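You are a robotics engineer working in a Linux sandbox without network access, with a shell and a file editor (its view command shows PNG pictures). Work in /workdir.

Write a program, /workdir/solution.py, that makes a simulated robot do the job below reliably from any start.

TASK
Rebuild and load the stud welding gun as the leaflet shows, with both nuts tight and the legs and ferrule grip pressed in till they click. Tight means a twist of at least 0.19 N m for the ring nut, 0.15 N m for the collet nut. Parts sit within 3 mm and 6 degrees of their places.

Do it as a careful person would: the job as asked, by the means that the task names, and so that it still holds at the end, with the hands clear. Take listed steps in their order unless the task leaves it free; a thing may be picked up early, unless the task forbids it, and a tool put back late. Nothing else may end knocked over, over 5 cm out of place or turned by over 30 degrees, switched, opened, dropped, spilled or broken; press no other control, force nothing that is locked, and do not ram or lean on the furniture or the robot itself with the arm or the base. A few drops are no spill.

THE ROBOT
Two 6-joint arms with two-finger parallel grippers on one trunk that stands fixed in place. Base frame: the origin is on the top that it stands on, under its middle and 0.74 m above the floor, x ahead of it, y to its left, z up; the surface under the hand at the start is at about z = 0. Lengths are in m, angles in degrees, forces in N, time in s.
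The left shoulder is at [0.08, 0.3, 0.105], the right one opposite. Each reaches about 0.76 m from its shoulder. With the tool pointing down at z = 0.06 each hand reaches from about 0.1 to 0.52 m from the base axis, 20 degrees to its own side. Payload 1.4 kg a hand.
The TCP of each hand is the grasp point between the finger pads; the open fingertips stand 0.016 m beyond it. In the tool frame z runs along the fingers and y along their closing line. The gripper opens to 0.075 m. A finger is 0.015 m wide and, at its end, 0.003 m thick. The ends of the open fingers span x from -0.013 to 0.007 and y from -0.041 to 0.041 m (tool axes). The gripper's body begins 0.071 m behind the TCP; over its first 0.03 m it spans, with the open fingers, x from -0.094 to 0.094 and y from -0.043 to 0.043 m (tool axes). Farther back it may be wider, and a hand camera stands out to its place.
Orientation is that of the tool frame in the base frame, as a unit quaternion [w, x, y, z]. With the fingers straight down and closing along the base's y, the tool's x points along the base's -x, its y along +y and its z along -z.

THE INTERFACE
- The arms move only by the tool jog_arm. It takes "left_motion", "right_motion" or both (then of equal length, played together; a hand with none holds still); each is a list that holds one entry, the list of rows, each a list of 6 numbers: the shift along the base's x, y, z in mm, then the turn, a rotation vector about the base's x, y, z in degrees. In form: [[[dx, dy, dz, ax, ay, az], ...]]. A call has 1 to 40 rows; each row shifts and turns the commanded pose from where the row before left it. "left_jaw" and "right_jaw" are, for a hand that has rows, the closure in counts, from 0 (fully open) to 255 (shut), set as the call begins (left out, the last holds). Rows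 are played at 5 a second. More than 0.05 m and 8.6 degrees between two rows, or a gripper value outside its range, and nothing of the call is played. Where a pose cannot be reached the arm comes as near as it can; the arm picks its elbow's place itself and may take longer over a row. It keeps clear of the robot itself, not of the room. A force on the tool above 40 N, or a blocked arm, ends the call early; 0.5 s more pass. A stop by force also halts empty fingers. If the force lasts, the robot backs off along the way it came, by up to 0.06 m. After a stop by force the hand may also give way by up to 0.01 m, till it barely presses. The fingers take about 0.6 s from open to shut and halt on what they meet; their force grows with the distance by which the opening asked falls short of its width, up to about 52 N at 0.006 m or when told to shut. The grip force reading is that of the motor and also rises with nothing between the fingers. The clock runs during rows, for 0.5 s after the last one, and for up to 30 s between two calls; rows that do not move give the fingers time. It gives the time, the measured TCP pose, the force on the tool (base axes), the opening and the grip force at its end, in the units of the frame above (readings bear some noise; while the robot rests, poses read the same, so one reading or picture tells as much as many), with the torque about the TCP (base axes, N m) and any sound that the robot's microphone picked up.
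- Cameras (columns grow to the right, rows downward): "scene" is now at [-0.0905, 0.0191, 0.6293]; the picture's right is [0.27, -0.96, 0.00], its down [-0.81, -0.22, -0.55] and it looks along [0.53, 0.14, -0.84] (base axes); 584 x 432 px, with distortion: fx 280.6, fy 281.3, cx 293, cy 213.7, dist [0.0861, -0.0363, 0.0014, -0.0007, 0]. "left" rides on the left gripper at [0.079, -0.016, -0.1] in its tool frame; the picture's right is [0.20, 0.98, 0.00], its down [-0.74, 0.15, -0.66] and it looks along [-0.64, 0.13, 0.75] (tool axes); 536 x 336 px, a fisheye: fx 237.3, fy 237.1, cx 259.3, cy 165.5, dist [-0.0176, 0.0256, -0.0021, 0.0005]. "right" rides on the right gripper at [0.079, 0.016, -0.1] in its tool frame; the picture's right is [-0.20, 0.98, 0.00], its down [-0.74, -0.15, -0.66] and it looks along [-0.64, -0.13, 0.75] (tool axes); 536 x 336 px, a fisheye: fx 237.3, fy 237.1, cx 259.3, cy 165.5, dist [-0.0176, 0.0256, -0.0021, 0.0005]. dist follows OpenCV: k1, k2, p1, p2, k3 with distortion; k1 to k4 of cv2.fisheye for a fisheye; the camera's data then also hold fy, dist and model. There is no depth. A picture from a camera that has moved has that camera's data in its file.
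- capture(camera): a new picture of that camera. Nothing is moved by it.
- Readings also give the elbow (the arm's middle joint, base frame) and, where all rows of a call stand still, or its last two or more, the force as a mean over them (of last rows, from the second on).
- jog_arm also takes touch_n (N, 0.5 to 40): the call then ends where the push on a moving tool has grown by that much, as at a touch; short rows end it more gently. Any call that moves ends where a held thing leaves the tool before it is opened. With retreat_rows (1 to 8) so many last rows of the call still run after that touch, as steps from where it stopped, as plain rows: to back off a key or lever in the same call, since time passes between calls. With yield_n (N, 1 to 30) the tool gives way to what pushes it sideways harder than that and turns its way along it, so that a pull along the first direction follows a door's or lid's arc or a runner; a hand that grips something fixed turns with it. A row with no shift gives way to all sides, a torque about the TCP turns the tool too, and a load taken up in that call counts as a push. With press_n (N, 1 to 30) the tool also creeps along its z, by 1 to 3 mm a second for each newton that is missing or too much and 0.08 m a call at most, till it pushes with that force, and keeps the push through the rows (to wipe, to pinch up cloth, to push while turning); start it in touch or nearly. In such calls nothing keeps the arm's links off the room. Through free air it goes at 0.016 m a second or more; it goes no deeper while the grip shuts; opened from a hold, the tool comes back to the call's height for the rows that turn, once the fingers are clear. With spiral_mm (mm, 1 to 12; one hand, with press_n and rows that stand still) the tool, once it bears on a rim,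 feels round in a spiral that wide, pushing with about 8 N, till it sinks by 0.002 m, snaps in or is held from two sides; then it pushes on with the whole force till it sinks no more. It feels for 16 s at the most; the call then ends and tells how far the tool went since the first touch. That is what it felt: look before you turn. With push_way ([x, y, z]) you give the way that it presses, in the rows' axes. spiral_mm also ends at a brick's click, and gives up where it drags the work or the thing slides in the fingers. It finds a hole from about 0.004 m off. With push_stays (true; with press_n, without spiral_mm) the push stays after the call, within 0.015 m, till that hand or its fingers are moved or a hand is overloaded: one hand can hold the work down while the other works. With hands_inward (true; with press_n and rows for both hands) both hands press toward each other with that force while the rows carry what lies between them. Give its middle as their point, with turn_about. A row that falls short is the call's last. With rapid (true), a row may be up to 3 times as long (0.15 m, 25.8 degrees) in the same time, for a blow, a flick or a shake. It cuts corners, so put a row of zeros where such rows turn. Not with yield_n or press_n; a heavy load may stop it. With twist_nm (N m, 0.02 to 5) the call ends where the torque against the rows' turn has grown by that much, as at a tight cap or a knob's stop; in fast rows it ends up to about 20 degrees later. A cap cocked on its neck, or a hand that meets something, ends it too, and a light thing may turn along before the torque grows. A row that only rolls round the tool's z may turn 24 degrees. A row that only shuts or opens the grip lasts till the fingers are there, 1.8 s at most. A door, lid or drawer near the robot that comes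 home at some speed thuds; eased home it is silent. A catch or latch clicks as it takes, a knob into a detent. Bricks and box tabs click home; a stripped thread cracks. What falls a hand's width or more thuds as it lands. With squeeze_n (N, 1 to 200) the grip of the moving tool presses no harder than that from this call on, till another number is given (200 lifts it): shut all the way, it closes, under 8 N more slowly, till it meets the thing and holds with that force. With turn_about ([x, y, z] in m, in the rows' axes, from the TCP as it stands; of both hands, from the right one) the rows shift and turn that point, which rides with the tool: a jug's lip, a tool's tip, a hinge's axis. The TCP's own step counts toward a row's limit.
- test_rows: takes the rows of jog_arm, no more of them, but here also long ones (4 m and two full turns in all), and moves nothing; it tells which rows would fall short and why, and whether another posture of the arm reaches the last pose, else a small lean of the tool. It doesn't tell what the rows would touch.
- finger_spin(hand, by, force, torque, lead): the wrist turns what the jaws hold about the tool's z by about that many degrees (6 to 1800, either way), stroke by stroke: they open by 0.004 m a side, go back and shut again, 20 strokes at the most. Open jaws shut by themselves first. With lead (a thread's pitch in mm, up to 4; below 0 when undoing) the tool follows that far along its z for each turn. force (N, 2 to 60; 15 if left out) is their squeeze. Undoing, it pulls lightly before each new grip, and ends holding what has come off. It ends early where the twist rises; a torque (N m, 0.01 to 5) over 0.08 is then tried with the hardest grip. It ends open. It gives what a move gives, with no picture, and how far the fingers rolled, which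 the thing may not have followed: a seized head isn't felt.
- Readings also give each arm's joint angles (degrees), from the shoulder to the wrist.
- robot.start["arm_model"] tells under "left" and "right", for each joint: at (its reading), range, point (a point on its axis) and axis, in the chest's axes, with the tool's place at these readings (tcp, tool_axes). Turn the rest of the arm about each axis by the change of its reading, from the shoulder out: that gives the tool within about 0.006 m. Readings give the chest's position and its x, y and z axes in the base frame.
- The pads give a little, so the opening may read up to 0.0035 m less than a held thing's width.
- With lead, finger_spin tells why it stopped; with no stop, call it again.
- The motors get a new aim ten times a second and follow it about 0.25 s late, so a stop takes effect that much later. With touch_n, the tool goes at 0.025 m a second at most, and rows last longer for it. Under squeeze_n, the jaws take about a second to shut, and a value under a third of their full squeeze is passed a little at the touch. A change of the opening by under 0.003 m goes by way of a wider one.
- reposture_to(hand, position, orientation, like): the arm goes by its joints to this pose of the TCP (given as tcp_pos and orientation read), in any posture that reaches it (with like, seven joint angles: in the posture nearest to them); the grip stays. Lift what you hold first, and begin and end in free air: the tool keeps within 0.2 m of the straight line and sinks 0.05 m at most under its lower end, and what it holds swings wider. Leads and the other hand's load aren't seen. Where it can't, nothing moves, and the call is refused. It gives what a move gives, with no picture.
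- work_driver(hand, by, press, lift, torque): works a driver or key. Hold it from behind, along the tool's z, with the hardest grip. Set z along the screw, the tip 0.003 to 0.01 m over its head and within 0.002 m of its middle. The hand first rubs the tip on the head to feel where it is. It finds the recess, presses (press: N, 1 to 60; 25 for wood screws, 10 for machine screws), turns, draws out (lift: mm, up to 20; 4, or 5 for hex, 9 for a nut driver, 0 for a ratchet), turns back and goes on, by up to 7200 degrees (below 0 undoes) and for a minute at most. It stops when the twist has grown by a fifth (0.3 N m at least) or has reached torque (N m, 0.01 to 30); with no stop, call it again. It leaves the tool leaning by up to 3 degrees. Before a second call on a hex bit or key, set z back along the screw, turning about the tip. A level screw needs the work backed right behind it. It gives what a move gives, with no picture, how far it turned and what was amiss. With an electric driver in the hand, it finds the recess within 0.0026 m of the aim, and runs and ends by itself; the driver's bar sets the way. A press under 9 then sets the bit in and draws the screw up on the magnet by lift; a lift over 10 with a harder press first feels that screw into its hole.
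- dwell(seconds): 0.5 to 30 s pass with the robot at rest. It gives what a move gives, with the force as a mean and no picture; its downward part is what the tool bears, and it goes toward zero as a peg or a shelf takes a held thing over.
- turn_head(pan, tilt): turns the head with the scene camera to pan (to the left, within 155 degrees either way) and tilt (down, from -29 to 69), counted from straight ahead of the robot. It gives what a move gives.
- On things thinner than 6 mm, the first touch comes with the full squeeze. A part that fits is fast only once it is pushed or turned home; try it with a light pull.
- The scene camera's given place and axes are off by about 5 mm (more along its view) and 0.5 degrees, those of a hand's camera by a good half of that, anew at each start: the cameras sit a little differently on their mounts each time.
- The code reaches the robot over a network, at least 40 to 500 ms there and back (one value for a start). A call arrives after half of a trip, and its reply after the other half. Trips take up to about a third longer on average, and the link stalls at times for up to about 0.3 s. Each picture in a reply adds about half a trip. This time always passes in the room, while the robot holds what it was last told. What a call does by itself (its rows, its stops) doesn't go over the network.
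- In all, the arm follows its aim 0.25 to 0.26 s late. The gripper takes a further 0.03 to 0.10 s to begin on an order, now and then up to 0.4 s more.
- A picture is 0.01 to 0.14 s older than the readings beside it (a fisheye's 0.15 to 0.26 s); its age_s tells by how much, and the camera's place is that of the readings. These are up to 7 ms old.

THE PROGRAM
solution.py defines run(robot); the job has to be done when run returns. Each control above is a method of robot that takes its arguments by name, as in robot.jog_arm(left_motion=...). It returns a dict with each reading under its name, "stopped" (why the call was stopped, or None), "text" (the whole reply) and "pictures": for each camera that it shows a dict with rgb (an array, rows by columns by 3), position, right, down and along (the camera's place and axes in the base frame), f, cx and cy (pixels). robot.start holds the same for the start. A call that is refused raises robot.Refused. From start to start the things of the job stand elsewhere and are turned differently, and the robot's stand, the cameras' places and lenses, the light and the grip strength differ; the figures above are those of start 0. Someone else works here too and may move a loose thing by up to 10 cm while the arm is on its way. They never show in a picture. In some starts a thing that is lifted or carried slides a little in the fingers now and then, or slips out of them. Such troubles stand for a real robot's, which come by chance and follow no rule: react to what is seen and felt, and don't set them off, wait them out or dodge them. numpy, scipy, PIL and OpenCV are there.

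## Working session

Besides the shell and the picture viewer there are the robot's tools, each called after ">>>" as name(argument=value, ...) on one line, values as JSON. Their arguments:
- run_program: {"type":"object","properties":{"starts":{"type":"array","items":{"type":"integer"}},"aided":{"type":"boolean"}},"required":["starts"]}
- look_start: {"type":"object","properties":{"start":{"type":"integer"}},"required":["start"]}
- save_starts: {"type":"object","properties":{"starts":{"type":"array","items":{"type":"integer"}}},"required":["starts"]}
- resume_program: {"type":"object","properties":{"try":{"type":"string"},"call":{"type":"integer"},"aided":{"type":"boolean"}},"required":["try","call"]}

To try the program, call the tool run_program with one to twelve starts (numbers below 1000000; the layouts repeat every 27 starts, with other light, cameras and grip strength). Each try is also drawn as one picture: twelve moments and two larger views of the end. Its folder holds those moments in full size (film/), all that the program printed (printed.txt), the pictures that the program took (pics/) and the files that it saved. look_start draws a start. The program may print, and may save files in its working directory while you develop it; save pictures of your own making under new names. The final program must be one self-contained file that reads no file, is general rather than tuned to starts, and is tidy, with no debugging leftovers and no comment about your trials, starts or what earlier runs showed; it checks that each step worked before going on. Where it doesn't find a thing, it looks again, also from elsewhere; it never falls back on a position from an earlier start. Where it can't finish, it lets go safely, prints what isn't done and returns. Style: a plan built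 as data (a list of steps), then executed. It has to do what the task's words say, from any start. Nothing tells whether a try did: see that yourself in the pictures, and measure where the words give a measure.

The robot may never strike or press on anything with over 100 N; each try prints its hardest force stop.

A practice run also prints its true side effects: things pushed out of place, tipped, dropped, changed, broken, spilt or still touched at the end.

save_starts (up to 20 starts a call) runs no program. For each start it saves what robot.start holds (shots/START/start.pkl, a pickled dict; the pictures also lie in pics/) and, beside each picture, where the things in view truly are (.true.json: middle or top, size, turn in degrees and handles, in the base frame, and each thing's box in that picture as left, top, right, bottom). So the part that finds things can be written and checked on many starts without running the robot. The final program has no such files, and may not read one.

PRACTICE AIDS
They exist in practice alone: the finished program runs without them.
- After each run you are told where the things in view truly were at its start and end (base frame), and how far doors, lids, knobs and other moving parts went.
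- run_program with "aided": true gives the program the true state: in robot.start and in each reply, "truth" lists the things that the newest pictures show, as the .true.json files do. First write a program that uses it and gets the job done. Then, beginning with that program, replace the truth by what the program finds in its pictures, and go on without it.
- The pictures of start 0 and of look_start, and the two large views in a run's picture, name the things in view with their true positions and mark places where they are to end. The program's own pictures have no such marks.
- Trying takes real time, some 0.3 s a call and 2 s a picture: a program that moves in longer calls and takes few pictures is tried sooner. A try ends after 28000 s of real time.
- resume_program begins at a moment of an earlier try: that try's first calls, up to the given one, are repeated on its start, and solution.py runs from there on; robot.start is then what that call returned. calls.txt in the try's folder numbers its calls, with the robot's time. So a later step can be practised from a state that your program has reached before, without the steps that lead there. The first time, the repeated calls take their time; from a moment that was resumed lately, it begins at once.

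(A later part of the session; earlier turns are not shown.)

View /workdir/runs/029_start3/film.png

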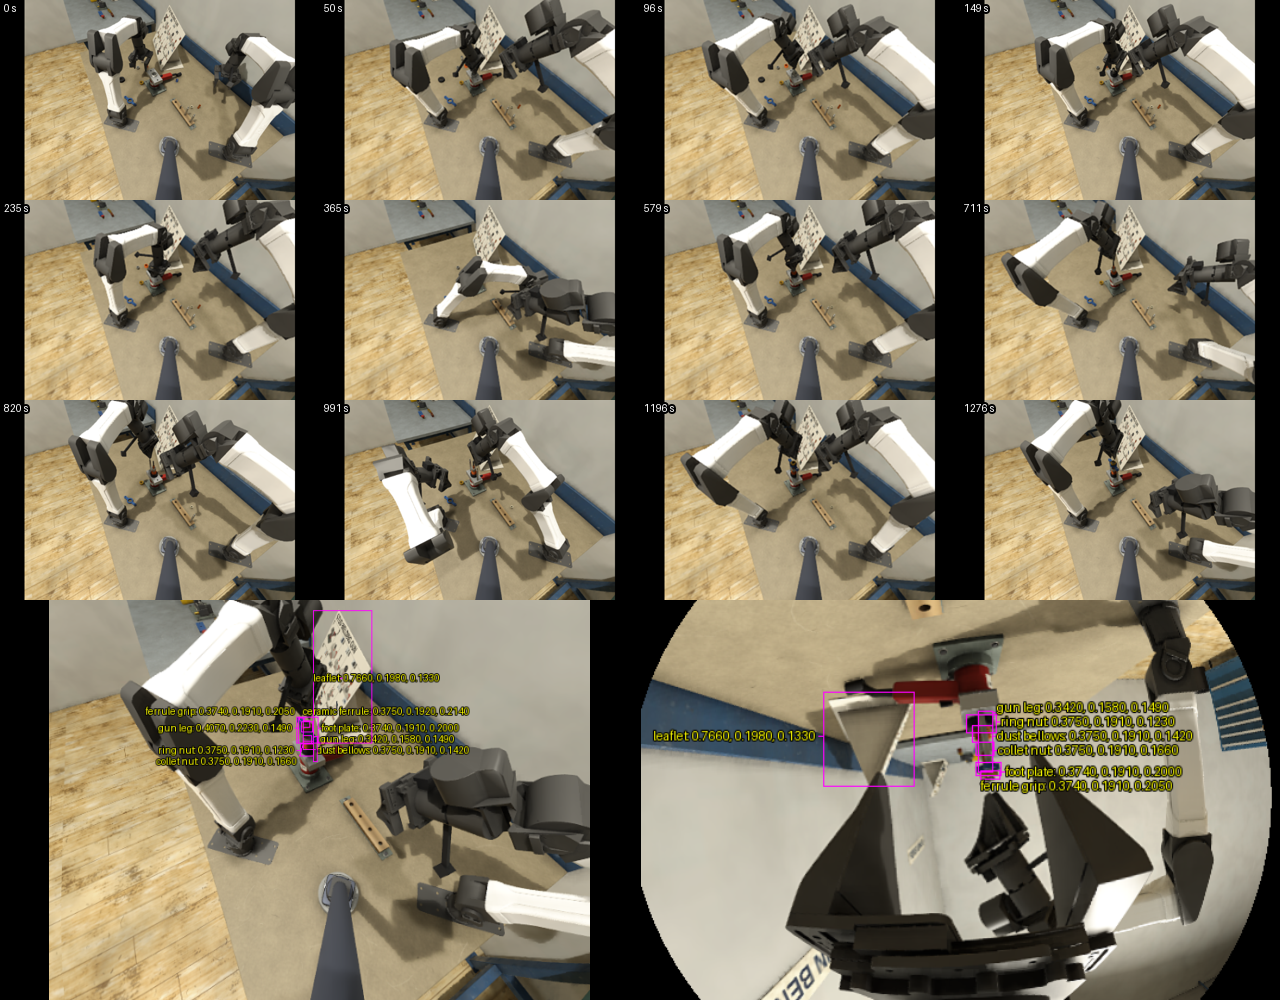

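```bash
cd /workdir && wc -l src/*.py solution.py tmp/*.py && du -sh runs && free -m && cat src/geo.py src/kinematics.py src/belief.py
```

```text
   168 src/arm.py
   144 src/belief.py
   201 src/fitting.py
   413 src/geo.py
   135 src/grasps.py
   187 src/handling.py
    80 src/kinematics.py
    46 src/plan.py
   129 src/screwing.py
     5 src/search.py
   117 src/sight.py
   122 src/space.py
   102 src/things.py
    87 src/world.py
    22 solution.py
     9 tmp/alltruth.py
    27 tmp/ba1.py
    11 tmp/cmp.py
    13 tmp/devworld.py
     4 tmp/ed.py
     8 tmp/err1.py
    33 tmp/err2.py
    48 tmp/exp.py
    32 tmp/fing.py
    16 tmp/fr.py
     5 tmp/fr2.py
    18 tmp/gun0.py
    98 tmp/harness.py
    15 tmp/kin0.py
    20 tmp/plans.py
    12 tmp/reach.py
    19 tmp/selfc.py
    15 tmp/selfc2.py
    22 tmp/show.py
    22 tmp/sol_dev.py
    11 tmp/stops.py
    15 tmp/sum.py
     7 tmp/t.py
     6 tmp/t2.py
    13 tmp/top.py
  2457 total
1.6G	runs
               total        used        free      shared  buff/cache   available
Mem:            3987         373        3225          13         621        3614
Swap:              0           0           0
import cv2
import numpy as np
from scipy.spatial import ConvexHull
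from scipy.spatial.transform import Rotation

# ---------------------------------------------------------------- poses (mm, degrees)

RAD = np.pi / 180
UP = np.array([0.0, 0.0, 1.0])


def norm(v):
    return float(np.linalg.norm(v))


def unit(v):
    v = np.asarray(v, float)
    return v / (np.linalg.norm(v, axis=-1, keepdims=True) + 1e-12)


def wrap(angle, period=360.0):
    return (angle + period / 2) % period - period / 2


def bearing(v):
    return float(np.arctan2(v[1], v[0]) / RAD)


def rot(vector):
    return cv2.Rodrigues(np.asarray(vector, float) * RAD)[0]


def rotvec(R):
    return Rotation.from_matrix(R[:3, :3]).as_rotvec() / RAD


def rot_x(a):
    return rot([a, 0, 0])


def rot_y(a):
    return rot([0, a, 0])


def rot_z(a):
    return rot([0, 0, a])


def pose(p=(0, 0, 0), R=None):
    T = np.eye(4)
    T[:3, 3] = p
    if R is not None:
        T[:3, :3] = R
    return T


def inv(T):
    return pose(-T[:3, :3].T @ T[:3, 3], T[:3, :3].T)


def apply(T, points):
    return np.asarray(points, float) @ T[:3, :3].T + T[:3, 3]


def twist(d):
    """The pose for a shift d[:3] and a rotation vector d[3:]."""
    return pose(d[:3], rot(d[3:]))


def untwist(T):
    return np.concatenate([T[:3, 3], rotvec(T)])


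def shifted(T, v):
    return pose(T[:3, 3] + v, T[:3, :3])


def turned(T, vector, about):
    R = rot(vector)
    return pose(about + R @ (T[:3, 3] - about), R @ T[:3, :3])


def lean(T):
    """The angle between a pose's z and the vertical."""
    return float(np.arccos(np.clip(T[2, 2], -1, 1)) / RAD)


# ---------------------------------------------------------------- shapes

SKIN = 0.35


class Lathe:
    """A solid of revolution about a vertical axis; the profile runs anticlockwise in (r, z)."""

    def __init__(self, profile, at=(0, 0), rims=None, sides=None):
        self.profile = np.array(profile, float)
        self.at = np.array([*at, 0.0])
        count = len(profile)
        self.rims = [i for i in (range(count) if rims is None else rims) if profile[i][0] > 0]
        self.sides = list(range(count) if sides is None else sides)
        self.radius = self.profile[:, 0].max()
        self.low, self.high = self.profile[:, 1].min(), self.profile[:, 1].max()
        self.corners = self.at + [(x, y, z) for x in (-self.radius, self.radius)
                                  for y in (-self.radius, self.radius) for z in (self.low, self.high)]
        self.table = None

    def curves(self, eye):
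        found = [("ring", self.at + [0, 0, z], r) for r, z in self.profile[self.rims]]
        d = eye - self.at
        far, way = np.hypot(d[0], d[1]) + 1e-6, np.arctan2(d[1], d[0])
        for i in self.sides:
            (r0, z0), (r1, z1) = self.profile[i], self.profile[(i + 1) % len(self.profile)]
            if z1 > z0 and r0 > 0:
                cos = np.clip((r0 + (d[2] - z0) * (r1 - r0) / (z1 - z0)) / far, -1, 1)
                for a in way + np.arccos(cos) * np.array([1, -1]):
                    e = np.array([np.cos(a), np.sin(a), 0])
                    found.append(("line" if abs(cos) < 1 else "none",
                                  self.at + r0 * e + z0 * UP, self.at + r1 * e + z1 * UP))
        return found

    def distance(self, points):
        out = np.hypot(points[:, 0] - self.at[0], points[:, 1] - self.at[1]) - self.radius
        off = np.maximum(self.low - points[:, 2], points[:, 2] - self.high)
        return np.hypot(out.clip(0), off.clip(0)) + np.minimum(np.maximum(out, off), 0)

    def hides(self, points, eye):
        if self.table is None:
            outline = self.profile - [0, self.low]
            outline[outline[:, 0] <= 0, 0] = -2
            table = np.zeros((int((self.high - self.low) * 8) + 17, int(self.radius * 8) + 26), np.uint8)
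            cv2.fillPoly(table, [np.round(outline * 8 + [16, 8]).astype(np.int32)], 1)
            self.table = cv2.distanceTransform(table, cv2.DIST_L2, 3) > SKIN * 8 + 0.5
        p, d = points - self.at, unit(eye - points)
        a = d[:, 0] ** 2 + d[:, 1] ** 2 + 1e-9
        b = (p[:, :2] * d[:, :2]).sum(1)
        root = np.sqrt(np.maximum(b * b - a * ((p[:, :2] ** 2).sum(1) - self.radius ** 2), 0))
        ends = (np.array([self.low, self.high]) - p[:, 2:]) / (d[:, 2:] + 1e-9)
        near = np.maximum(np.maximum((-b - root) / a, ends.min(1)), 0)
        far = np.minimum(np.minimum((-b + root) / a, ends.max(1)), np.linalg.norm(eye - points, axis=1))
        hidden = np.zeros(len(points), bool)
        i = np.flatnonzero(far > near)
        t = near[i, None] + (far - near)[i, None] * np.linspace(0, 1, 28)
        q = p[i, None] + d[i, None] * t[..., None]
        row = np.round((q[..., 2] - self.low) * 8 + 8).astype(int)
        hidden[i] = self.table[row, np.round(np.hypot(q[..., 0], q[..., 1]) * 8 + 16).astype(int)].any(1)
        return hidden


class Hull:
    """A convex solid; edges are the corner pairs that show in pictures (by default all creases)."""

    def __init__(self, corners, edges=None):
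        self.corners = np.array(corners, float)
        hull = ConvexHull(self.corners)
        self.planes = np.unique(hull.equations.round(5), axis=0)
        if edges is None:
            edges = sorted({tuple(sorted(set(hull.simplices[i]) & set(hull.simplices[j])))
                            for i, near in enumerate(hull.neighbors) for j in near
                            if hull.equations[i, :3] @ hull.equations[j, :3] < 0.95})
        self.edges = edges

    def curves(self, eye):
        return [("line", self.corners[i], self.corners[j]) for i, j in self.edges]

    def distance(self, points):
        return (points @ self.planes[:, :3].T + self.planes[:, 3]).max(1)

    def hides(self, points, eye):
        height = points @ self.planes[:, :3].T + self.planes[:, 3] + SKIN
        rise = (eye - points) @ self.planes[:, :3].T + 1e-9
        t = -height / rise
        return np.where(rise < 0, t, 0).max(1).clip(0) < np.where(rise > 0, t, 1).min(1).clip(None, 1)


class Mark:
    """Edges that lie on the surface of a solid."""

    def __init__(self, *curves):
        self.lines = [(kind, np.array(a, float), np.array(b, float)) for kind, a, b in curves]
        self.corners = np.zeros((0, 3))

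    def curves(self, eye):
        return self.lines

    def distance(self, points):
        return np.full(len(points), np.inf)

    def hides(self, points, eye):
        return np.zeros(len(points), bool)


class Balls:
    """Balls (x, y, z, radius) that stand for something in the way."""

    def __init__(self, balls):
        self.balls = balls

    def hides(self, points, eye):
        rays, centres = unit(points - eye), self.balls[:, :3] - eye
        along = (rays @ centres.T).clip(0, np.linalg.norm(points - eye, axis=1)[:, None])
        return ((centres ** 2).sum(1) - 2 * along * (rays @ centres.T) + along ** 2 < self.balls[:, 3] ** 2).any(1)


def box(x, y, z, edges=None):
    return Hull([(a, b, c) for a in x for b in y for c in z], edges)


def tube(inner, outer, low, high, at=(0, 0), **shown):
    return Lathe([(inner, low), (outer, low), (outer, high), (inner, high)], at, **shown)


def edge_points(shape, eye, spacing, counts=None):
    """Points on the edges of a shape (a list of solids) seen from eye, their tangents and curves."""
    curves = [c for solid in shape for c in solid.curves(eye)]
    if counts is None:
        counts = [0 if kind == "none" else
                  int(max(6, 2 * np.pi * b / spacing) if kind == "ring" else norm(b - a) / spacing)
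                  for kind, a, b in curves]
    points, tangents = [], []
    for (kind, a, b), n in zip(curves, counts):
        t = (np.arange(n) + 0.5) / max(n, 1)
        if kind == "ring":
            c, s = np.cos(2 * np.pi * t), np.sin(2 * np.pi * t)
            points.append(a + b * np.stack([c, s, 0 * t], 1))
            tangents.append(np.stack([-s, c, 0 * t], 1))
        else:
            points.append(a + (b - a) * t[:, None])
            tangents.append(np.tile(unit(b - a), (n, 1)))
    return np.concatenate(points), np.concatenate(tangents), np.repeat(np.arange(len(counts)), counts)


def hidden(points, bodies):
    """Which points (camera frame) lie behind one of the bodies, given as (shape, pose in camera)."""
    mask = np.zeros(len(points), bool)
    for shape, T in bodies:
        back = inv(T)
        local = apply(back, points)
        for solid in shape:
            left = np.flatnonzero(~mask)
            mask[left] = solid.hides(local[left], back[:3, 3])
    return mask


# ---------------------------------------------------------------- pictures

class Picture:
    def __init__(self, data):
        u, _, v = np.linalg.svd(np.array([data["right"], data["down"], data["along"]], float).T)
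        self.given = pose(np.array(data["position"]) * 1000, u @ v)
        self.rgb = np.ascontiguousarray(data["rgb"])
        self.f = np.array([data["f"], data.get("fy", data["f"])], float)
        self.c = np.array([data["cx"], data["cy"]], float)
        self.k = np.array([*data.get("dist", ()), 0, 0, 0, 0, 0], float)
        self.fisheye = data.get("model") == "fisheye"
        self.size = np.array(self.rgb.shape[1::-1])
        root = np.sqrt(self.rgb.astype(np.float32) + 12) * 20
        mix = np.array([[0.3, 0.5, 0.2], [1.1, -1.1, 0], [0.5, 0.5, -1.0]], np.float32)
        self.tones = cv2.GaussianBlur(root @ mix.T, (0, 0), 0.55)
        self.fields = {}

    def field(self, blur):
        """The direction of the edges at each pixel (as a doubled angle), smeared by blur pixels."""
        if blur not in self.fields:
            gx = cv2.Sobel(self.tones, cv2.CV_32F, 1, 0) / 8
            gy = cv2.Sobel(self.tones, cv2.CV_32F, 0, 1) / 8
            xx, xy, yy = (gx * gx).sum(2), (gx * gy).sum(2), (gy * gy).sum(2)
            power = xx + yy
            around = cv2.GaussianBlur(power, (0, 0), 1.5)
            field = np.dstack([xx - yy, 2 * xy]) / (0.3 * power + 1.4 * around + 12)[..., None]
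            self.fields[blur] = cv2.GaussianBlur(field, (0, 0), blur) * np.hypot(1, blur) if blur else field
        return self.fields[blur]

    def project(self, points):
        X, k = np.asarray(points, float), self.k
        if self.fisheye:
            r = np.hypot(X[..., 0], X[..., 1]) + 1e-9
            t = np.arctan2(r, X[..., 2]).clip(0, 1.6)
            s = t * t
            m = X[..., :2] * (t * (1 + s * (k[0] + s * (k[1] + s * (k[2] + s * k[3])))) / r)[..., None]
        else:
            x, y = (np.moveaxis(X[..., :2], -1, 0) / np.maximum(X[..., 2], 1e-3)).clip(-1.6, 1.6)
            s = x * x + y * y
            g = 1 + s * (k[0] + s * (k[1] + s * k[4]))
            m = np.stack([x * g + 2 * k[2] * x * y + k[3] * (s + 2 * x * x),
                          y * g + k[2] * (s + 2 * y * y) + 2 * k[3] * x * y], -1)
        return m * self.f + self.c

    def ray(self, pixels):
        aim = (np.asarray(pixels, float) - self.c) / self.f
        m = aim.copy()
        for _ in range(12):
            r = np.linalg.norm(m, axis=-1, keepdims=True) + 1e-9
            d = np.concatenate([m * np.sin(r) / r, np.cos(r)] if self.fisheye else [m, np.ones_like(r)], -1)
            m = m + aim - (self.project(d) - self.c) / self.f
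        return unit(d)

    def shows(self, pixels, border=4):
        inside = ((pixels >= border) & (pixels <= self.size - 1 - border)).all(-1)
        if self.fisheye:
            inside &= np.linalg.norm(pixels - self.c, axis=-1) < 258 - border
        return inside

    def sample(self, pixels, image=None):
        image = self.tones if image is None else image
        grid = np.asarray(pixels, np.float32).reshape(len(pixels), -1, 2)
        values = cv2.remap(image, grid, None, cv2.INTER_LINEAR, borderMode=cv2.BORDER_REPLICATE)
        return values.reshape(pixels.shape[:-1] + image.shape[2:])

    def edges_across(self, pixels, normals, reach):
        """Offsets along each normal and the strength of the edge peaks found there (0 where none)."""
        steps = np.arange(-reach - 1.5, reach + 1.6, 0.5)
        along = normals[:, ::-1] * [1, -1]
        line = pixels[:, None] + normals[:, None] * steps[:, None]
        tones = sum(self.sample(line + along[:, None] * s) for s in (-1.0, 0.0, 1.0)) / 3
        slope = np.linalg.norm(tones[:, 2:] - tones[:, :-2], axis=2)
        a, b, c = slope[:, :-2], slope[:, 1:-1], slope[:, 2:]
        offsets = steps[2:-2] + 0.25 * ((c - a) / np.maximum(2 * b - a - c, 1e-6)).clip(-1, 1)
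        return offsets, np.where((b > a) & (b >= c), b, 0)


EDGE_BIAS = 0.3


class Outline:
    """The edge points of one shape that a picture shows, given its pose T in the camera."""

    def __init__(self, picture, shape, T, bodies=(), spacing=2.0):
        self.picture = picture
        eye = inv(T)[:3, 3]
        points, tangents, curve = edge_points(shape, eye, spacing * norm(eye) / picture.f[0])
        self.points, self.tangents = points, tangents
        X = apply(T, points)
        keep = (X[:, 2] > 10) & picture.shows(picture.project(X))
        keep &= np.abs((unit(X) * (tangents @ T[:3, :3].T)).sum(1)) < 0.95
        keep[keep] = ~hidden(X[keep], [(shape, T), *bodies])
        self.kept, self.all_curves = keep, curve
        self.points, self.tangents, self.curve = points[keep], tangents[keep], curve[keep]

    def __len__(self):
        return len(self.points)

    def project(self, T):
        pixels = self.picture.project(apply(T, self.points))
        along = unit(self.picture.project(apply(T, self.points + 0.05 * self.tangents)) - pixels)
        return pixels, along[:, ::-1] * [1, -1]

    def jacobian(self, T, pixels, normals):
        """How far each point moves across its edge for a twist of the shape in its own frame."""
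        X = apply(T, self.points)
        g = np.stack([((self.picture.project(X + 0.01 * T[:3, i]) - pixels) * normals).sum(1) * 100
                      for i in range(3)], 1)
        return np.hstack([g, np.cross(self.points, g) * RAD])

    def match(self, pixels, normals, spread):
        """For each point the offset to its likeliest edge, and how much that is to be trusted."""
        offsets, strength = self.picture.edges_across(pixels, normals, float(np.ceil(2.5 * spread)))
        clear = strength ** 2 / (strength ** 2 + 6.0 ** 2)
        likely = clear * strength ** 0.3 * np.exp(-0.5 * (offsets / spread) ** 2)
        rows, best = np.arange(len(pixels)), likely.argmax(1)
        found = offsets[rows, best]
        trust = clear[rows, best] * np.exp(-0.5 * (found / spread) ** 2)
        return found, trust * likely[rows, best] / (likely.sum(1) + 1e-9)

    def equations(self, T, blur):
        """Six equations of unit noise for the twist that lays the outline on the edges, and the mean trust."""
        pixels, normals = self.project(T)
        offsets, trust = self.match(pixels, normals, blur)
        rows = np.column_stack([self.jacobian(T, pixels, normals), offsets])
        weight = trust / (0.75 * blur) ** 2
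        member = (self.curve == np.unique(self.curve)[:, None]) * weight
        shared = member @ rows
        normal = rows.T @ (rows * weight[:, None]) - shared.T @ (shared / (member.sum(1) + EDGE_BIAS ** -2)[:, None])
        power, axes = np.linalg.eigh(normal[:6, :6])
        root = np.sqrt(power.clip(1e-9))
        return (axes * root).T, axes.T @ normal[:6, 6] / root, float(trust.mean())

    def score(self, T, twists, blur, most=160):
        """How well the picture's edges agree with the outline after each of the twists."""
        pick = slice(None, None, max(1, len(self) // most))
        pixels, normals = (v[pick] for v in self.project(T))
        moved = pixels[:, None] + np.einsum("nij,kj->nki", self.flow(T)[pick], twists, optimize=True)
        field = self.picture.sample(moved, self.picture.field(blur))
        doubled = np.stack([normals[:, 0] ** 2 - normals[:, 1] ** 2, 2 * normals.prod(1)], 1)
        return np.einsum("nki,ni->k", field, doubled.astype(np.float32), optimize=True) / len(pixels)

    def flow(self, T):
        X = apply(T, self.points)
        g = np.stack([self.picture.project(X + 0.01 * T[:3, i]) - self.picture.project(X)
                      for i in range(3)], 2) * 100
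        return np.concatenate([g, np.cross(self.points[:, None], g) * RAD], 2)

    def search(self, T, covariance):
        """The twist within the covariance that best lays the outline on the picture, and its score."""
        flow = self.flow(T)
        values, vectors = np.linalg.eigh(covariance)
        root = vectors * np.sqrt(values.clip(0))
        power, axes = np.linalg.eigh(root.T @ np.einsum("nij,nik->jk", flow, flow) @ root / len(self))
        sigma = np.sqrt(power.clip(1e-12))
        basis, sigma = (root @ axes)[:, sigma > 0.5], sigma[sigma > 0.5]
        rng = np.random.default_rng(0)
        count = int(min(12000, 40 * np.prod(1 + sigma * 1.2)))
        z = rng.normal(size=(count, len(sigma))) * 1.25
        z[0] = 0
        cost = min(0.02, 1.0 / len(self))
        for blur, keep, step in ((2.0, 60, 1.6), (1.2, 40, 1.0), (1.2, 20, 0.7), (0, 8, 0.4), (0, 1, 0)):
            score = self.score(T, z @ basis.T, blur)
            order = np.argsort(cost * (z * z).sum(1) - score)[:keep]
            z, best = z[order], score[order[0]]
            if step:
                z = np.concatenate([z, (z[:, None] + rng.normal(size=(keep, 30, len(sigma)))
                                        * np.minimum(step / sigma, 0.7)).reshape(keep * 30, len(sigma))])
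        return basis @ z[0], float(best)
from geo import *

# ---------------------------------------------------------------- the arms' geometry

SIDES = ("left", "right")
SHOULDER = {"left": np.array([60.0, 300, 105]), "right": np.array([60.0, -300, 105])}
LIMITS = {"left": np.array([[-173.0, -88, -88, -178, -88, -118], [148, 118, 85, -2, 88, 118]]),
          "right": np.array([[-148.0, -88, -88, -178, -88, -118], [173, 118, 85, -2, 88, 118]])}
LINKS = ((0, 0, 0), (20, 0, 0), (0, 0, 264), (245, 0, 60), (0, 0, -74), (0, 0, 0))
AXES = (2, 1, 1, 1, 0, 2)
DOWN = np.diag([-1.0, 1, -1])
TOOL = pose((-44, 0, -166.3), DOWN)


def pointing(yaw, pitch):
    """The tool's orientation with its fingers tipped from straight down by pitch toward yaw."""
    return rot_z(yaw) @ rot_y(-pitch) @ DOWN


def link_poses(side, q):
    """The poses of the six links and of the tool, for joint angles of shape (..., 6)."""
    q = np.asarray(q, float) * RAD
    T, poses = pose(SHOULDER[side]), []
    for j, (link, axis) in enumerate(zip(LINKS, AXES)):
        a, b = (axis + 1) % 3, (axis + 2) % 3
        joint = np.tile(pose(link), q.shape[:-1] + (1, 1))
        joint[..., a, a] = joint[..., b, b] = np.cos(q[..., j])
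        joint[..., b, a], joint[..., a, b] = np.sin(q[..., j]), -np.sin(q[..., j])
        T = T @ joint
        poses.append(T)
    return np.stack(poses + [T @ TOOL], -3)


def forward(side, q):
    return link_poses(side, q)[..., 6, :, :]


def joint_rates(side, q, point=None):
    """Shift of a point (by default the TCP) and turn of the tool per degree of each joint."""
    poses = link_poses(side, q)
    axes = poses[np.arange(6), :3, AXES]
    point = poses[6, :3, 3] if point is None else point
    return np.hstack([np.cross(axes, point - poses[:6, :3, 3]) * RAD, axes]).T


def inverse(side, T):
    """Joint angles for tool poses of shape (..., 4, 4); NaN where the arm is too short."""
    wrist = T @ inv(TOOL)
    x, y, z = np.moveaxis(wrist[..., :3, 3] - SHOULDER[side], -1, 0)
    turn = np.arctan2(y, x)
    cos, sin = np.cos(turn)[..., None], np.sin(turn)[..., None]
    ahead = cos * wrist[..., 0, :3] + sin * wrist[..., 1, :3]
    across = cos * wrist[..., 1, :3] - sin * wrist[..., 0, :3]
    slope = np.arctan2(ahead[..., 2], wrist[..., 2, 2])
    r = np.hypot(x, y) - LINKS[1][0] - LINKS[4][2] * np.sin(slope)
    z = z - LINKS[4][2] * np.cos(slope)
    upper, fore, far = LINKS[2][2], norm(LINKS[3]), np.hypot(r, z)
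    bend = (upper ** 2 + far ** 2 - fore ** 2) / (2 * upper * far)
    lift = np.arctan2(r, z) - np.arccos(np.where(np.abs(bend) <= 1, bend, np.nan))
    elbow = np.arctan2(r - upper * np.sin(lift), z - upper * np.cos(lift)) - np.arctan2(LINKS[3][0], LINKS[3][2])
    return np.stack([turn, lift, elbow - lift, slope - elbow, -np.arcsin(across[..., 2].clip(-1, 1)),
                     np.arctan2(across[..., 0], across[..., 1])], -1) / RAD


def joint_room(side, q):
    """How far the joint nearest to its end is from it."""
    return np.nan_to_num(np.minimum(q - LIMITS[side][0], LIMITS[side][1] - q).min(-1), nan=-99)


def between(a, b, step):
    """Evenly spaced values after a up to b, no component moving by more than step."""
    count = max(1, int(np.ceil(np.abs((np.asarray(b, float) - a) / step).max() - 1e-6)))
    return [a + (np.asarray(b, float) - a) * (i + 1) / count for i in range(count)]


def straight(A, B, mm, degrees):
    """Poses after A up to B along a straight line."""
    shift, turn = B[:3, 3] - A[:3, 3], rotvec(B[:3, :3] @ A[:3, :3].T)
    return [pose(A[:3, 3] + t * shift, rot(t * turn) @ A[:3, :3])
            for t in between(0.0, 1.0, 1 / max(norm(shift) / mm, norm(turn) / degrees, 1))]
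from kinematics import *

# ---------------------------------------------------------------- what is where: one Kalman filter


def adjoint(T):
    """Turns a twist in the frame T into the same twist in T's parent."""
    R, p = T[:3, :3], T[:3, 3]
    return np.block([[R, np.cross(p, R.T).T * RAD], [np.zeros((3, 3)), R]])


def spread(sigma, about=None):
    """The covariance of a twist with these deviations along the axes of the frame about."""
    covariance = np.diag(np.square(sigma, dtype=float))
    return covariance if about is None else adjoint(about) @ covariance @ adjoint(about).T


class Belief:
    """The joint uncertainty of all frames: hands, cameras, fixtures and parts."""

    def __init__(self):
        self.frames = []
        self.covariance = np.zeros((0, 0))

    def add(self, sigma):
        start = len(self.covariance)
        self.covariance = np.pad(self.covariance, (0, len(sigma)))
        self.covariance[start:, start:] = spread(sigma)
        return slice(start, start + len(sigma))

    def relative(self, a, b):
        """The pose of frame b in frame a (None is the table), and its derivative by the state."""
        if a is None:
            return b.pose, b.jacobian()
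        T = inv(a.pose) @ b.pose
        return T, b.jacobian() - adjoint(inv(T)) @ a.jacobian()

    def doubt(self, a, b):
        J = self.relative(a, b)[1]
        return J @ self.covariance @ J.T

    def fuse(self, a, b, weights, values):
        """Takes in that weights @ (the error twist of b in a) was measured as values, at unit noise."""
        H = weights @ self.relative(a, b)[1]
        cross = self.covariance @ H.T
        gain = cross @ np.linalg.inv(H @ cross + np.eye(len(H)))
        self.covariance = self.covariance - gain @ cross.T
        self.covariance = (self.covariance + self.covariance.T) / 2
        for frame in self.frames:
            frame.correct(gain @ values)

    def rewrite(self, slot, rows, noise):
        """Replaces the errors in slot by rows @ (the state's error) plus noise."""
        F = np.eye(len(self.covariance))
        F[slot] = rows
        self.covariance = F @ self.covariance @ F.T
        self.covariance[slot, slot] += noise


class Frame:
    """An uncertain pose that rides on a parent frame, or stands on the table."""

    def __init__(self, belief, T, sigma, parent=None):
        self.belief, self.local, self.parent = belief, T, parent
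        self.slot = belief.add(sigma)
        belief.frames.append(self)

    @property
    def pose(self):
        return self.local if self.parent is None else self.parent.pose @ self.local

    @property
    def position(self):
        return self.pose[:3, 3]

    def own_rows(self):
        return np.eye(len(self.belief.covariance))[self.slot]

    def jacobian(self):
        if self.parent is None:
            return self.own_rows()
        return self.own_rows() + adjoint(inv(self.local)) @ self.parent.jacobian()

    def correct(self, error):
        self.local = self.local @ twist(error[self.slot])

    def put(self, T, sigma, parent=None):
        """Forgets all that was known and starts from T in the parent."""
        self.local, self.parent = T, parent
        self.belief.rewrite(self.slot, 0, spread(sigma))

    def ride(self, parent):
        """Stays where it is, but from now on moves with this parent."""
        self.local, rows = self.belief.relative(parent, self)
        self.parent = parent
        self.belief.rewrite(self.slot, rows, 0)

    def loosen(self, sigma, about=None):
        self.belief.covariance[self.slot, self.slot] += spread(sigma, about)

    def tie(self, other, T, sigma, about=None):
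        """Takes in that this frame lies at T in the other, within sigma along the axes of about."""
        weights = np.diag(1 / np.array(sigma, float)) @ adjoint(np.eye(4) if about is None else inv(about))
        error = untwist(inv(self.belief.relative(other, self)[0]) @ T)
        self.belief.fuse(other, self, weights, weights @ error)


class Wrist(Frame):
    """Where a hand truly is: the read joints plus their offsets, a shift, and a drifting rest."""

    DRIFT = np.array([0.8, 0.8, 0.8, 0.25, 0.25, 0.25])

    def __init__(self, belief, side):
        super().__init__(belief, np.eye(4), self.DRIFT)
        self.side, self.joints, self.offsets = side, None, np.zeros(9)
        self.offset_slot = belief.add([1.0, 0.8, 0.8, 2.6, 2.2, 2.6, 11, 9, 4])

    def true(self, q):
        return pose(self.offsets[6:]) @ forward(self.side, q + self.offsets[:6]) @ self.local

    def joints_for(self, T):
        """What the joints have to read for the hand to be truly at T."""
        return inverse(self.side, pose(-self.offsets[6:]) @ T @ inv(self.local)) - self.offsets[:6]

    @property
    def pose(self):
        return self.true(self.joints)

    def jacobian(self):
        J, back = self.own_rows(), self.pose[:3, :3].T
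        rates = np.hstack([joint_rates(self.side, self.joints + self.offsets[:6]), np.eye(6, 3)])
        J[:, self.offset_slot] = np.kron(np.eye(2), back) @ rates
        return J

    def correct(self, error):
        super().correct(error)
        self.offsets = self.offsets + error[self.offset_slot]

    def move(self, joints):
        if self.joints is not None and norm(joints - self.joints) > 0.15:
            kept = np.exp(-0.01 - norm(joints - self.joints) / 120)
            self.local = twist(kept * untwist(self.local))
            self.belief.rewrite(self.slot, kept * self.own_rows(), spread(self.DRIFT) * (1 - kept ** 2))
        self.joints = joints
```

```bash
cd /workdir && cat src/things.py src/arm.py
```

```text
from contextlib import contextmanager, suppress
from dataclasses import dataclass

from belief import *

# ---------------------------------------------------------------- the things of the job

BLOCK_TOP, BOSS_TOP, LEG_SPAN = 113.7, 124.9, 46.0
BORE = [(11.1 * x, 11.1 * y, BOSS_TOP) for x, y in ((1, 1), (-1, 1), (-1, -1), (1, -1))]

GUN = [box((-29, 29), (-60, 60), (89, BLOCK_TOP)),
       tube(0, 18.5, BLOCK_TOP, BOSS_TOP),
       Mark(*[("ring", (0, y, BLOCK_TOP), 5.2) for y in (-LEG_SPAN, LEG_SPAN)],
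            *[("line", BORE[i], BORE[i - 1]) for i in range(4)]),
       box((-54.8, 54.8), (-75, 75), (0, 7.9)),
       tube(0, 39.3, 7.9, 28.1),
       tube(0, 30.75, 28.1, 89, rims=[1]),
       *[tube(0, 5.7, 7.9, 11.5, (x, y), rims=[2], sides=[]) for x in (-41, 41) for y in (-61, 61)],
       Hull([(x, y, z) for y in (-15, 15) for x, z in ((20, 46.5), (20, 75.8), (137, 26.6), (137, 57.2))],
            [(0, 2), (1, 3), (2, 3), (4, 6), (5, 7), (6, 7), (3, 7), (2, 6)]),
       box((30, 66), (-8, 8), (66, 84), []),
       Hull([(x, y, z) for y in (-13, 13) for x, z in ((137, 30), (137, 54), (180, 0), (218, 0), (218, 30))], [])]

RACK = [box((-18, 18), (-120, 70), (3.3, 18.6)),
        box((-18, 18), (-139, 89), (0, 3.3), [(1, 3), (5, 7), (1, 5), (3, 7)]),
        Mark(("ring", (0, 50, 18.6), 6))]

LEAFLET = [Hull([(x, y, z) for x in (-210.5, 210.5) for y, z in ((-95, 4), (55, 264.7), (-92, 0), (59, 262))],
                [(0, 4), (1, 5), (0, 1), (4, 5)]),
           box((-210.5, 210.5), (-92, 97), (0, 3), []),
           Hull([(x, y, z) for x in (-150, 150) for y, z in ((-90, 0), (97, 0), (58, 258))], [])]

BACK_WALL = [box((0, 300), (-2000, 2000), (-800, 1500), [])]
MAST = [tube(0, 62, 0, 12), tube(0, 45, 12, 50), tube(0, 25, 50, 700)]
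ARM_FOOT = [box((-38, 38), (-102, 102), (0, 5))]

SPRING = [tube(7.2, 8.6, 0.9, 20.9, rims=[1, 2, 3])]
PISTON = [box((-9.6, 9.6), (-9.6, 9.6), (0.4, 12.8)),
          Lathe([(0, 12.8), (8.85, 12.8), (8.85, 41), (8.85, 57.6), (6.55, 57.6), (6.55, 42), (0, 42)],
                rims=[1, 2, 3, 4])]
RING_NUT = [tube(9.65, 23.55, 0.5, 15.5, rims=[1, 2, 3])]
BELLOWS = [Lathe([(9.6, 0.9), (12.3, 0.9), (15.3, 2.4), (15.3, 18.1), (12.3, 20), (9.6, 20)], rims=[0, 2, 3, 5])]
COLLET = [tube(4.0, 5.7, 0.7, 37)]
COLLET_NUT = [tube(6.3, 13.2, 0.5, 15.6, rims=[1, 2, 3])]
STUD = [tube(0, 3.6, 0.8, 48)]
LEG = [Lathe([(0, 1), (4.9, 1), (4.9, 103.6), (2.95, 103.6), (2.95, 116), (0, 116)], rims=[1, 2, 4])]
FOOT_PLATE = [tube(12.2, 19.9, 0.7, 10.1),
              *[tube(3.5, 8.9, 0.7, 8.2, (x, 0)) for x in (-LEG_SPAN, LEG_SPAN)],
              *[box(x, (-7.5, 7.5), (0.7, 8), [(0, 4), (1, 5), (2, 6), (3, 7)]) for x in ((-41, -17), (17, 41))]]
GRIP = [Lathe([(5.6, 0.6), (11.75, 0.6), (11.75, 11), (15.2, 11), (15.2, 19.3), (9, 19.3), (9, 10.8), (5.6, 10.8)],
              rims=[0, 1, 3, 4, 5, 7])]
FERRULE = [tube(4.4, 8.45, 0.6, 15.4)]


def finger_shape(sign, width, carrier):
    def corners(*points):
        return [(x, sign * (y + width / 2), z) for x, y, z in points]

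    middle = (7.5, 0, -12.6), (7.5, 6.5, -12.6), (-16.5, 0, 1.9), (-16.5, 6.5, 1.9)
    heel = (-42.8, 0, -38.1), (-42.8, 12.5, -38.1)
    solids = [Hull(corners((7.5, 0, 15.6), (7.5, 1.5, 15.6), (-4.5, 0, 15.6), (-4.5, 1.5, 15.6), *middle),
                   [(1, 5), (2, 6), (0, 2)]),
              Hull(corners(*middle, (11.7, 0, -51.6), (11.7, 20.9, -57.9), *heel), [(1, 5), (2, 6)]),
              Hull(corners((11.7, 3, -57.9), (11.7, 20.9, -57.9), (11.7, 4, -64), (11.7, 20.9, -64), *heel,
                           (-60, 0, -64.6), (-60, 20.9, -64.6), (-20, 3, -64.6), (-20, 20.9, -64.6)),
                   [(1, 3)] if carrier else [(1, 3), (2, 3), (3, 9)])]
    if carrier:
        solids.append(Hull(corners(*[(x, y, z) for x in (-25, 11.7) for y in (-32, 20.9) for z in (-68.6, -65.3)]),
                           [(5, 7), (6, 7), (2, 6)]))
    return solids


def hand_shape(side, width):
    sign = 1 if side == "left" else -1
    return [*finger_shape(sign, width, True), *finger_shape(-sign, width, False),
            box((-94, 8), (-43, 43), (-130, -69), [])]


# Balls (x, y, z, radius) that enclose each link, in the link's frame.
LINK_BALLS = ([(0, 0, -75, 42), (0, 0, -35, 42), (20, 0, 0, 52)],
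              [(0, 0, 60, 42), (0, 0, 110, 38), (0, 0, 160, 40), (0, 0, 210, 48), (0, 0, 264, 60)],
              [(15, 0, 55, 56), (75, 0, 60, 46), (130, 0, 60, 38), (185, 0, 60, 38), (245, 0, 60, 50)],
              [(10, 0, -35, 44), (40, 0, -72, 42)],
              [(0, 0, 0, 38)],
              [(0, 0, -38, 35)])


def body_balls(side):
    """Balls that enclose the gripper's body and its camera, in the tool frame."""
    y = -16 if side == "left" else 16
    return np.array([*[(x, edge, -77, 14) for x in (-80, -56, -30, -5) for edge in (-30, 30)],
                     (-44, 0, -98, 37), (-79, 0, -86, 20), (-8, 0, -78, 17),
                     (0, y, -132, 15), (25, y, -125, 15), (52, y, -118, 14), (81, y, -106, 22)])


def finger_balls(width):
    balls = [(x, sign * (width / 2 + 9), -61, 11) for x in (-85, -66) for sign in (-1, 1)]
    for z, count in ((-57, 3), (-41, 4), (-27, 4), (-15, 4), (-5, 4), (3, 4), (9, 4), (14.2, 4)):
        half = 0.75 + 0.125 * (15.6 - z)
        for x in np.linspace(-4.5 - 0.72 * (15.6 - z) + half, 7.5 - 0.1 * min(z + 12, 0) - half, count):
            balls += [(x, sign * (width / 2 + half), z, half * 1.1 + 0.3) for sign in (-1, 1)]
    return np.array(balls)
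from things import *

# ---------------------------------------------------------------- moving the arms


class Trouble(Exception):
    """A step did not work out; it may be tried again."""


@contextmanager
def undone_by(undo):
    """Gets the hand out of the way before a trouble is passed on."""
    try:
        yield
    except Trouble:
        with suppress(Trouble):
            undo()
        raise


def read_pose(reply, side):
    w, x, y, z = reply[side + "_orientation"]
    return pose(np.array(reply[side + "_tcp_pos"]) * 1000, Rotation.from_quat([x, y, z, w]).as_matrix())


def read_joints(reply, side):
    """The joint angles, sharpened with the more finely read position of the TCP."""
    a, sign = reply[side + "_joint angles"], 1 if side == "right" else -1
    q = np.array([sign * a[0], a[1], a[3] - 90, a[4] - 90, sign * (90 - a[5]), -sign * a[6]])
    J = joint_rates(side, q)[:3]
    miss = read_pose(reply, side)[:3, 3] - forward(side, q)[:3, 3]
    return q + J.T @ np.linalg.solve(J @ J.T + 2 * np.eye(3), miss)


class Arm:
    """One arm with soft, sticky joints: its aim has to lead it by the joints' friction."""

    STIFFNESS = np.array([80.0, 80, 80, 10, 10, 10]) * 1000 * RAD ** 2
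    FULL_WIDTH = 75.0
    BLOCKED = 1.9

    def __init__(self, rig, side, wrist):
        self.rig, self.side, self.wrist = rig, side, wrist
        self.command = read_pose(rig.reply, side)
        self.friction = np.array([0.34, 0.58, 0.58, 0.38, 0.3, 0.4])
        self.bias = np.zeros(6)
        self.load = None
        self.read(rig.reply)

    def read(self, reply):
        self.joints = read_joints(reply, self.side)
        self.width = reply[self.side + "_width"] * 1000
        self.wrist.move(self.joints)

    @property
    def pose(self):
        return self.wrist.pose

    @property
    def aim(self):
        return inverse(self.side, self.command)

    @property
    def strain(self):
        """How far each joint is pushed back from its aim."""
        return self.aim - self.joints - self.bias

    def give(self, force, torque=(0, 0, 0), point=None):
        """The lead of the joints that makes the hand exert this force (N) and torque (N m)."""
        point = None if point is None else point - self.wrist.offsets[6:]
        rates = joint_rates(self.side, self.joints + self.wrist.offsets[:6], point)
        return rates.T @ np.concatenate([force, np.multiply(torque, 1000 * RAD)]) / self.STIFFNESS

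    def play(self, aims, width=None, rest=1, **options):
        """Sends the joint aims as rows; tells whether all were played."""
        goals = [self.command]
        for aim in aims:
            goals += straight(goals[-1], forward(self.side, aim.clip(*LIMITS[self.side] + [[0.7], [-0.7]])), 45, 8)
        goals = goals[1:] + goals[-1:] * rest
        if width is not None:
            options[self.side + "_jaw"] = round(255 * float(np.clip(1 - width / self.FULL_WIDTH, 0, 1)))
        while goals:
            batch, goals = goals[:40], goals[40:]
            rows = [[*map(float, b[:3, 3] - a[:3, 3]), *map(float, rotvec(b[:3, :3] @ a[:3, :3].T))]
                    for a, b in zip([self.command] + batch, batch)]
            reply = self.rig.call("jog_arm", **{self.side + "_motion": [rows]}, **options)
            self.command = batch[-1]
            if reply["stopped"] or any("out of reach" in key for key in reply):
                self.command = read_pose(reply, self.side)
                return False
        return True

    def follow(self, path, push=0, free=True, **options):
        """Goes through joint angles, leading each joint the way that it is about to turn.

        A free move is to touch nothing; it fails where the joints end far from their goal."""
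        start, path = self.joints, np.array(path)
        steps = np.diff(np.vstack([start, path]), axis=0)
        ways = np.sign(steps) * np.minimum(np.abs(steps) * len(path) / 0.12, 1) ** 2
        done = self.play(path + ways * self.friction + self.bias + push, **options)
        if done and free and np.abs(path[-1] - self.joints).max() > self.BLOCKED:
            self.relax()
            return False
        if done and free:
            miss = (path[-1] - self.joints).clip(-0.6, 0.6) * (np.abs(ways[-1]) == 1)
            self.bias += 0.4 * miss
            self.friction = (self.friction + 0.15 * miss * ways[-1]).clip(0.15, 1.2)
        return done

    def must_follow(self, path, **options):
        if not self.follow(path, **options):
            raise Trouble(f"the {self.side} arm was stopped")

    def joints_along(self, poses):
        path = self.wrist.joints_for(np.array(poses))
        if joint_room(self.side, path).min() < 0:
            raise Trouble(f"the {self.side} arm cannot reach that far")
        return path

    def glide(self, goal, mm=10.0, degrees=4.0, **options):
        """Goes straight to a true pose of the tool, so far per row."""
        self.must_follow(self.joints_along(straight(self.pose, goal, mm, degrees)), **options)

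    def settle(self, goal, tolerance=0.5, point=(0, 0, 0), tries=4):
        """Brings a point of the tool to where the goal has it; the wrist makes the finest steps."""
        for _ in range(tries):
            miss = apply(goal, point) - apply(self.pose, point)
            askew = norm(rotvec(inv(self.pose) @ goal))
            if norm(miss * [1, 1, 0.5]) < tolerance and askew < 0.6 + tolerance:
                return True
            step = self.joints_along([goal])[0] - self.joints
            level = joint_rates(self.side, self.joints, apply(forward(self.side, self.joints), point))[:2]
            still = np.abs(step) < [0.25, 0.15, 0.15, 0, 0, 0.4]
            wrist = level[:, 3:5]
            step[3:5] += wrist.T @ np.linalg.solve(wrist @ wrist.T + 0.5 * np.eye(2), level @ (step * still))
            self.must_follow(between(self.joints, self.joints + step * ~still, 1.5))
        return False

    def relax(self, **options):
        """Takes all strain off the joints, where they are."""
        return self.play([self.joints + self.bias], **options)

    def open_to(self, width):
        self.play([], width=width, rest=2, squeeze_n=200)

    def grip(self, force):
        self.play([], width=0, rest=3, squeeze_n=force)


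class Rig:
    """The robot: passes calls on, and keeps the arms' readings and what was heard."""

    def __init__(self, robot, belief):
        self.robot, self.reply, self.heard = robot, robot.start, []
        self.arms = {side: Arm(self, side, Wrist(belief, side)) for side in SIDES}

    def call(self, control, **arguments):
        try:
            self.reply = getattr(self.robot, control)(**arguments)
        except self.robot.Refused as refusal:
            raise Trouble(f"{control} was refused: {refusal}") from refusal
        for arm in self.arms.values():
            arm.read(self.reply)
        self.heard += [str(value) for key, value in self.reply.items() if "heard" in key]
        return self.reply

    def picture(self, camera):
        return Picture(self.robot.capture(camera=camera)["pictures"][camera])
```

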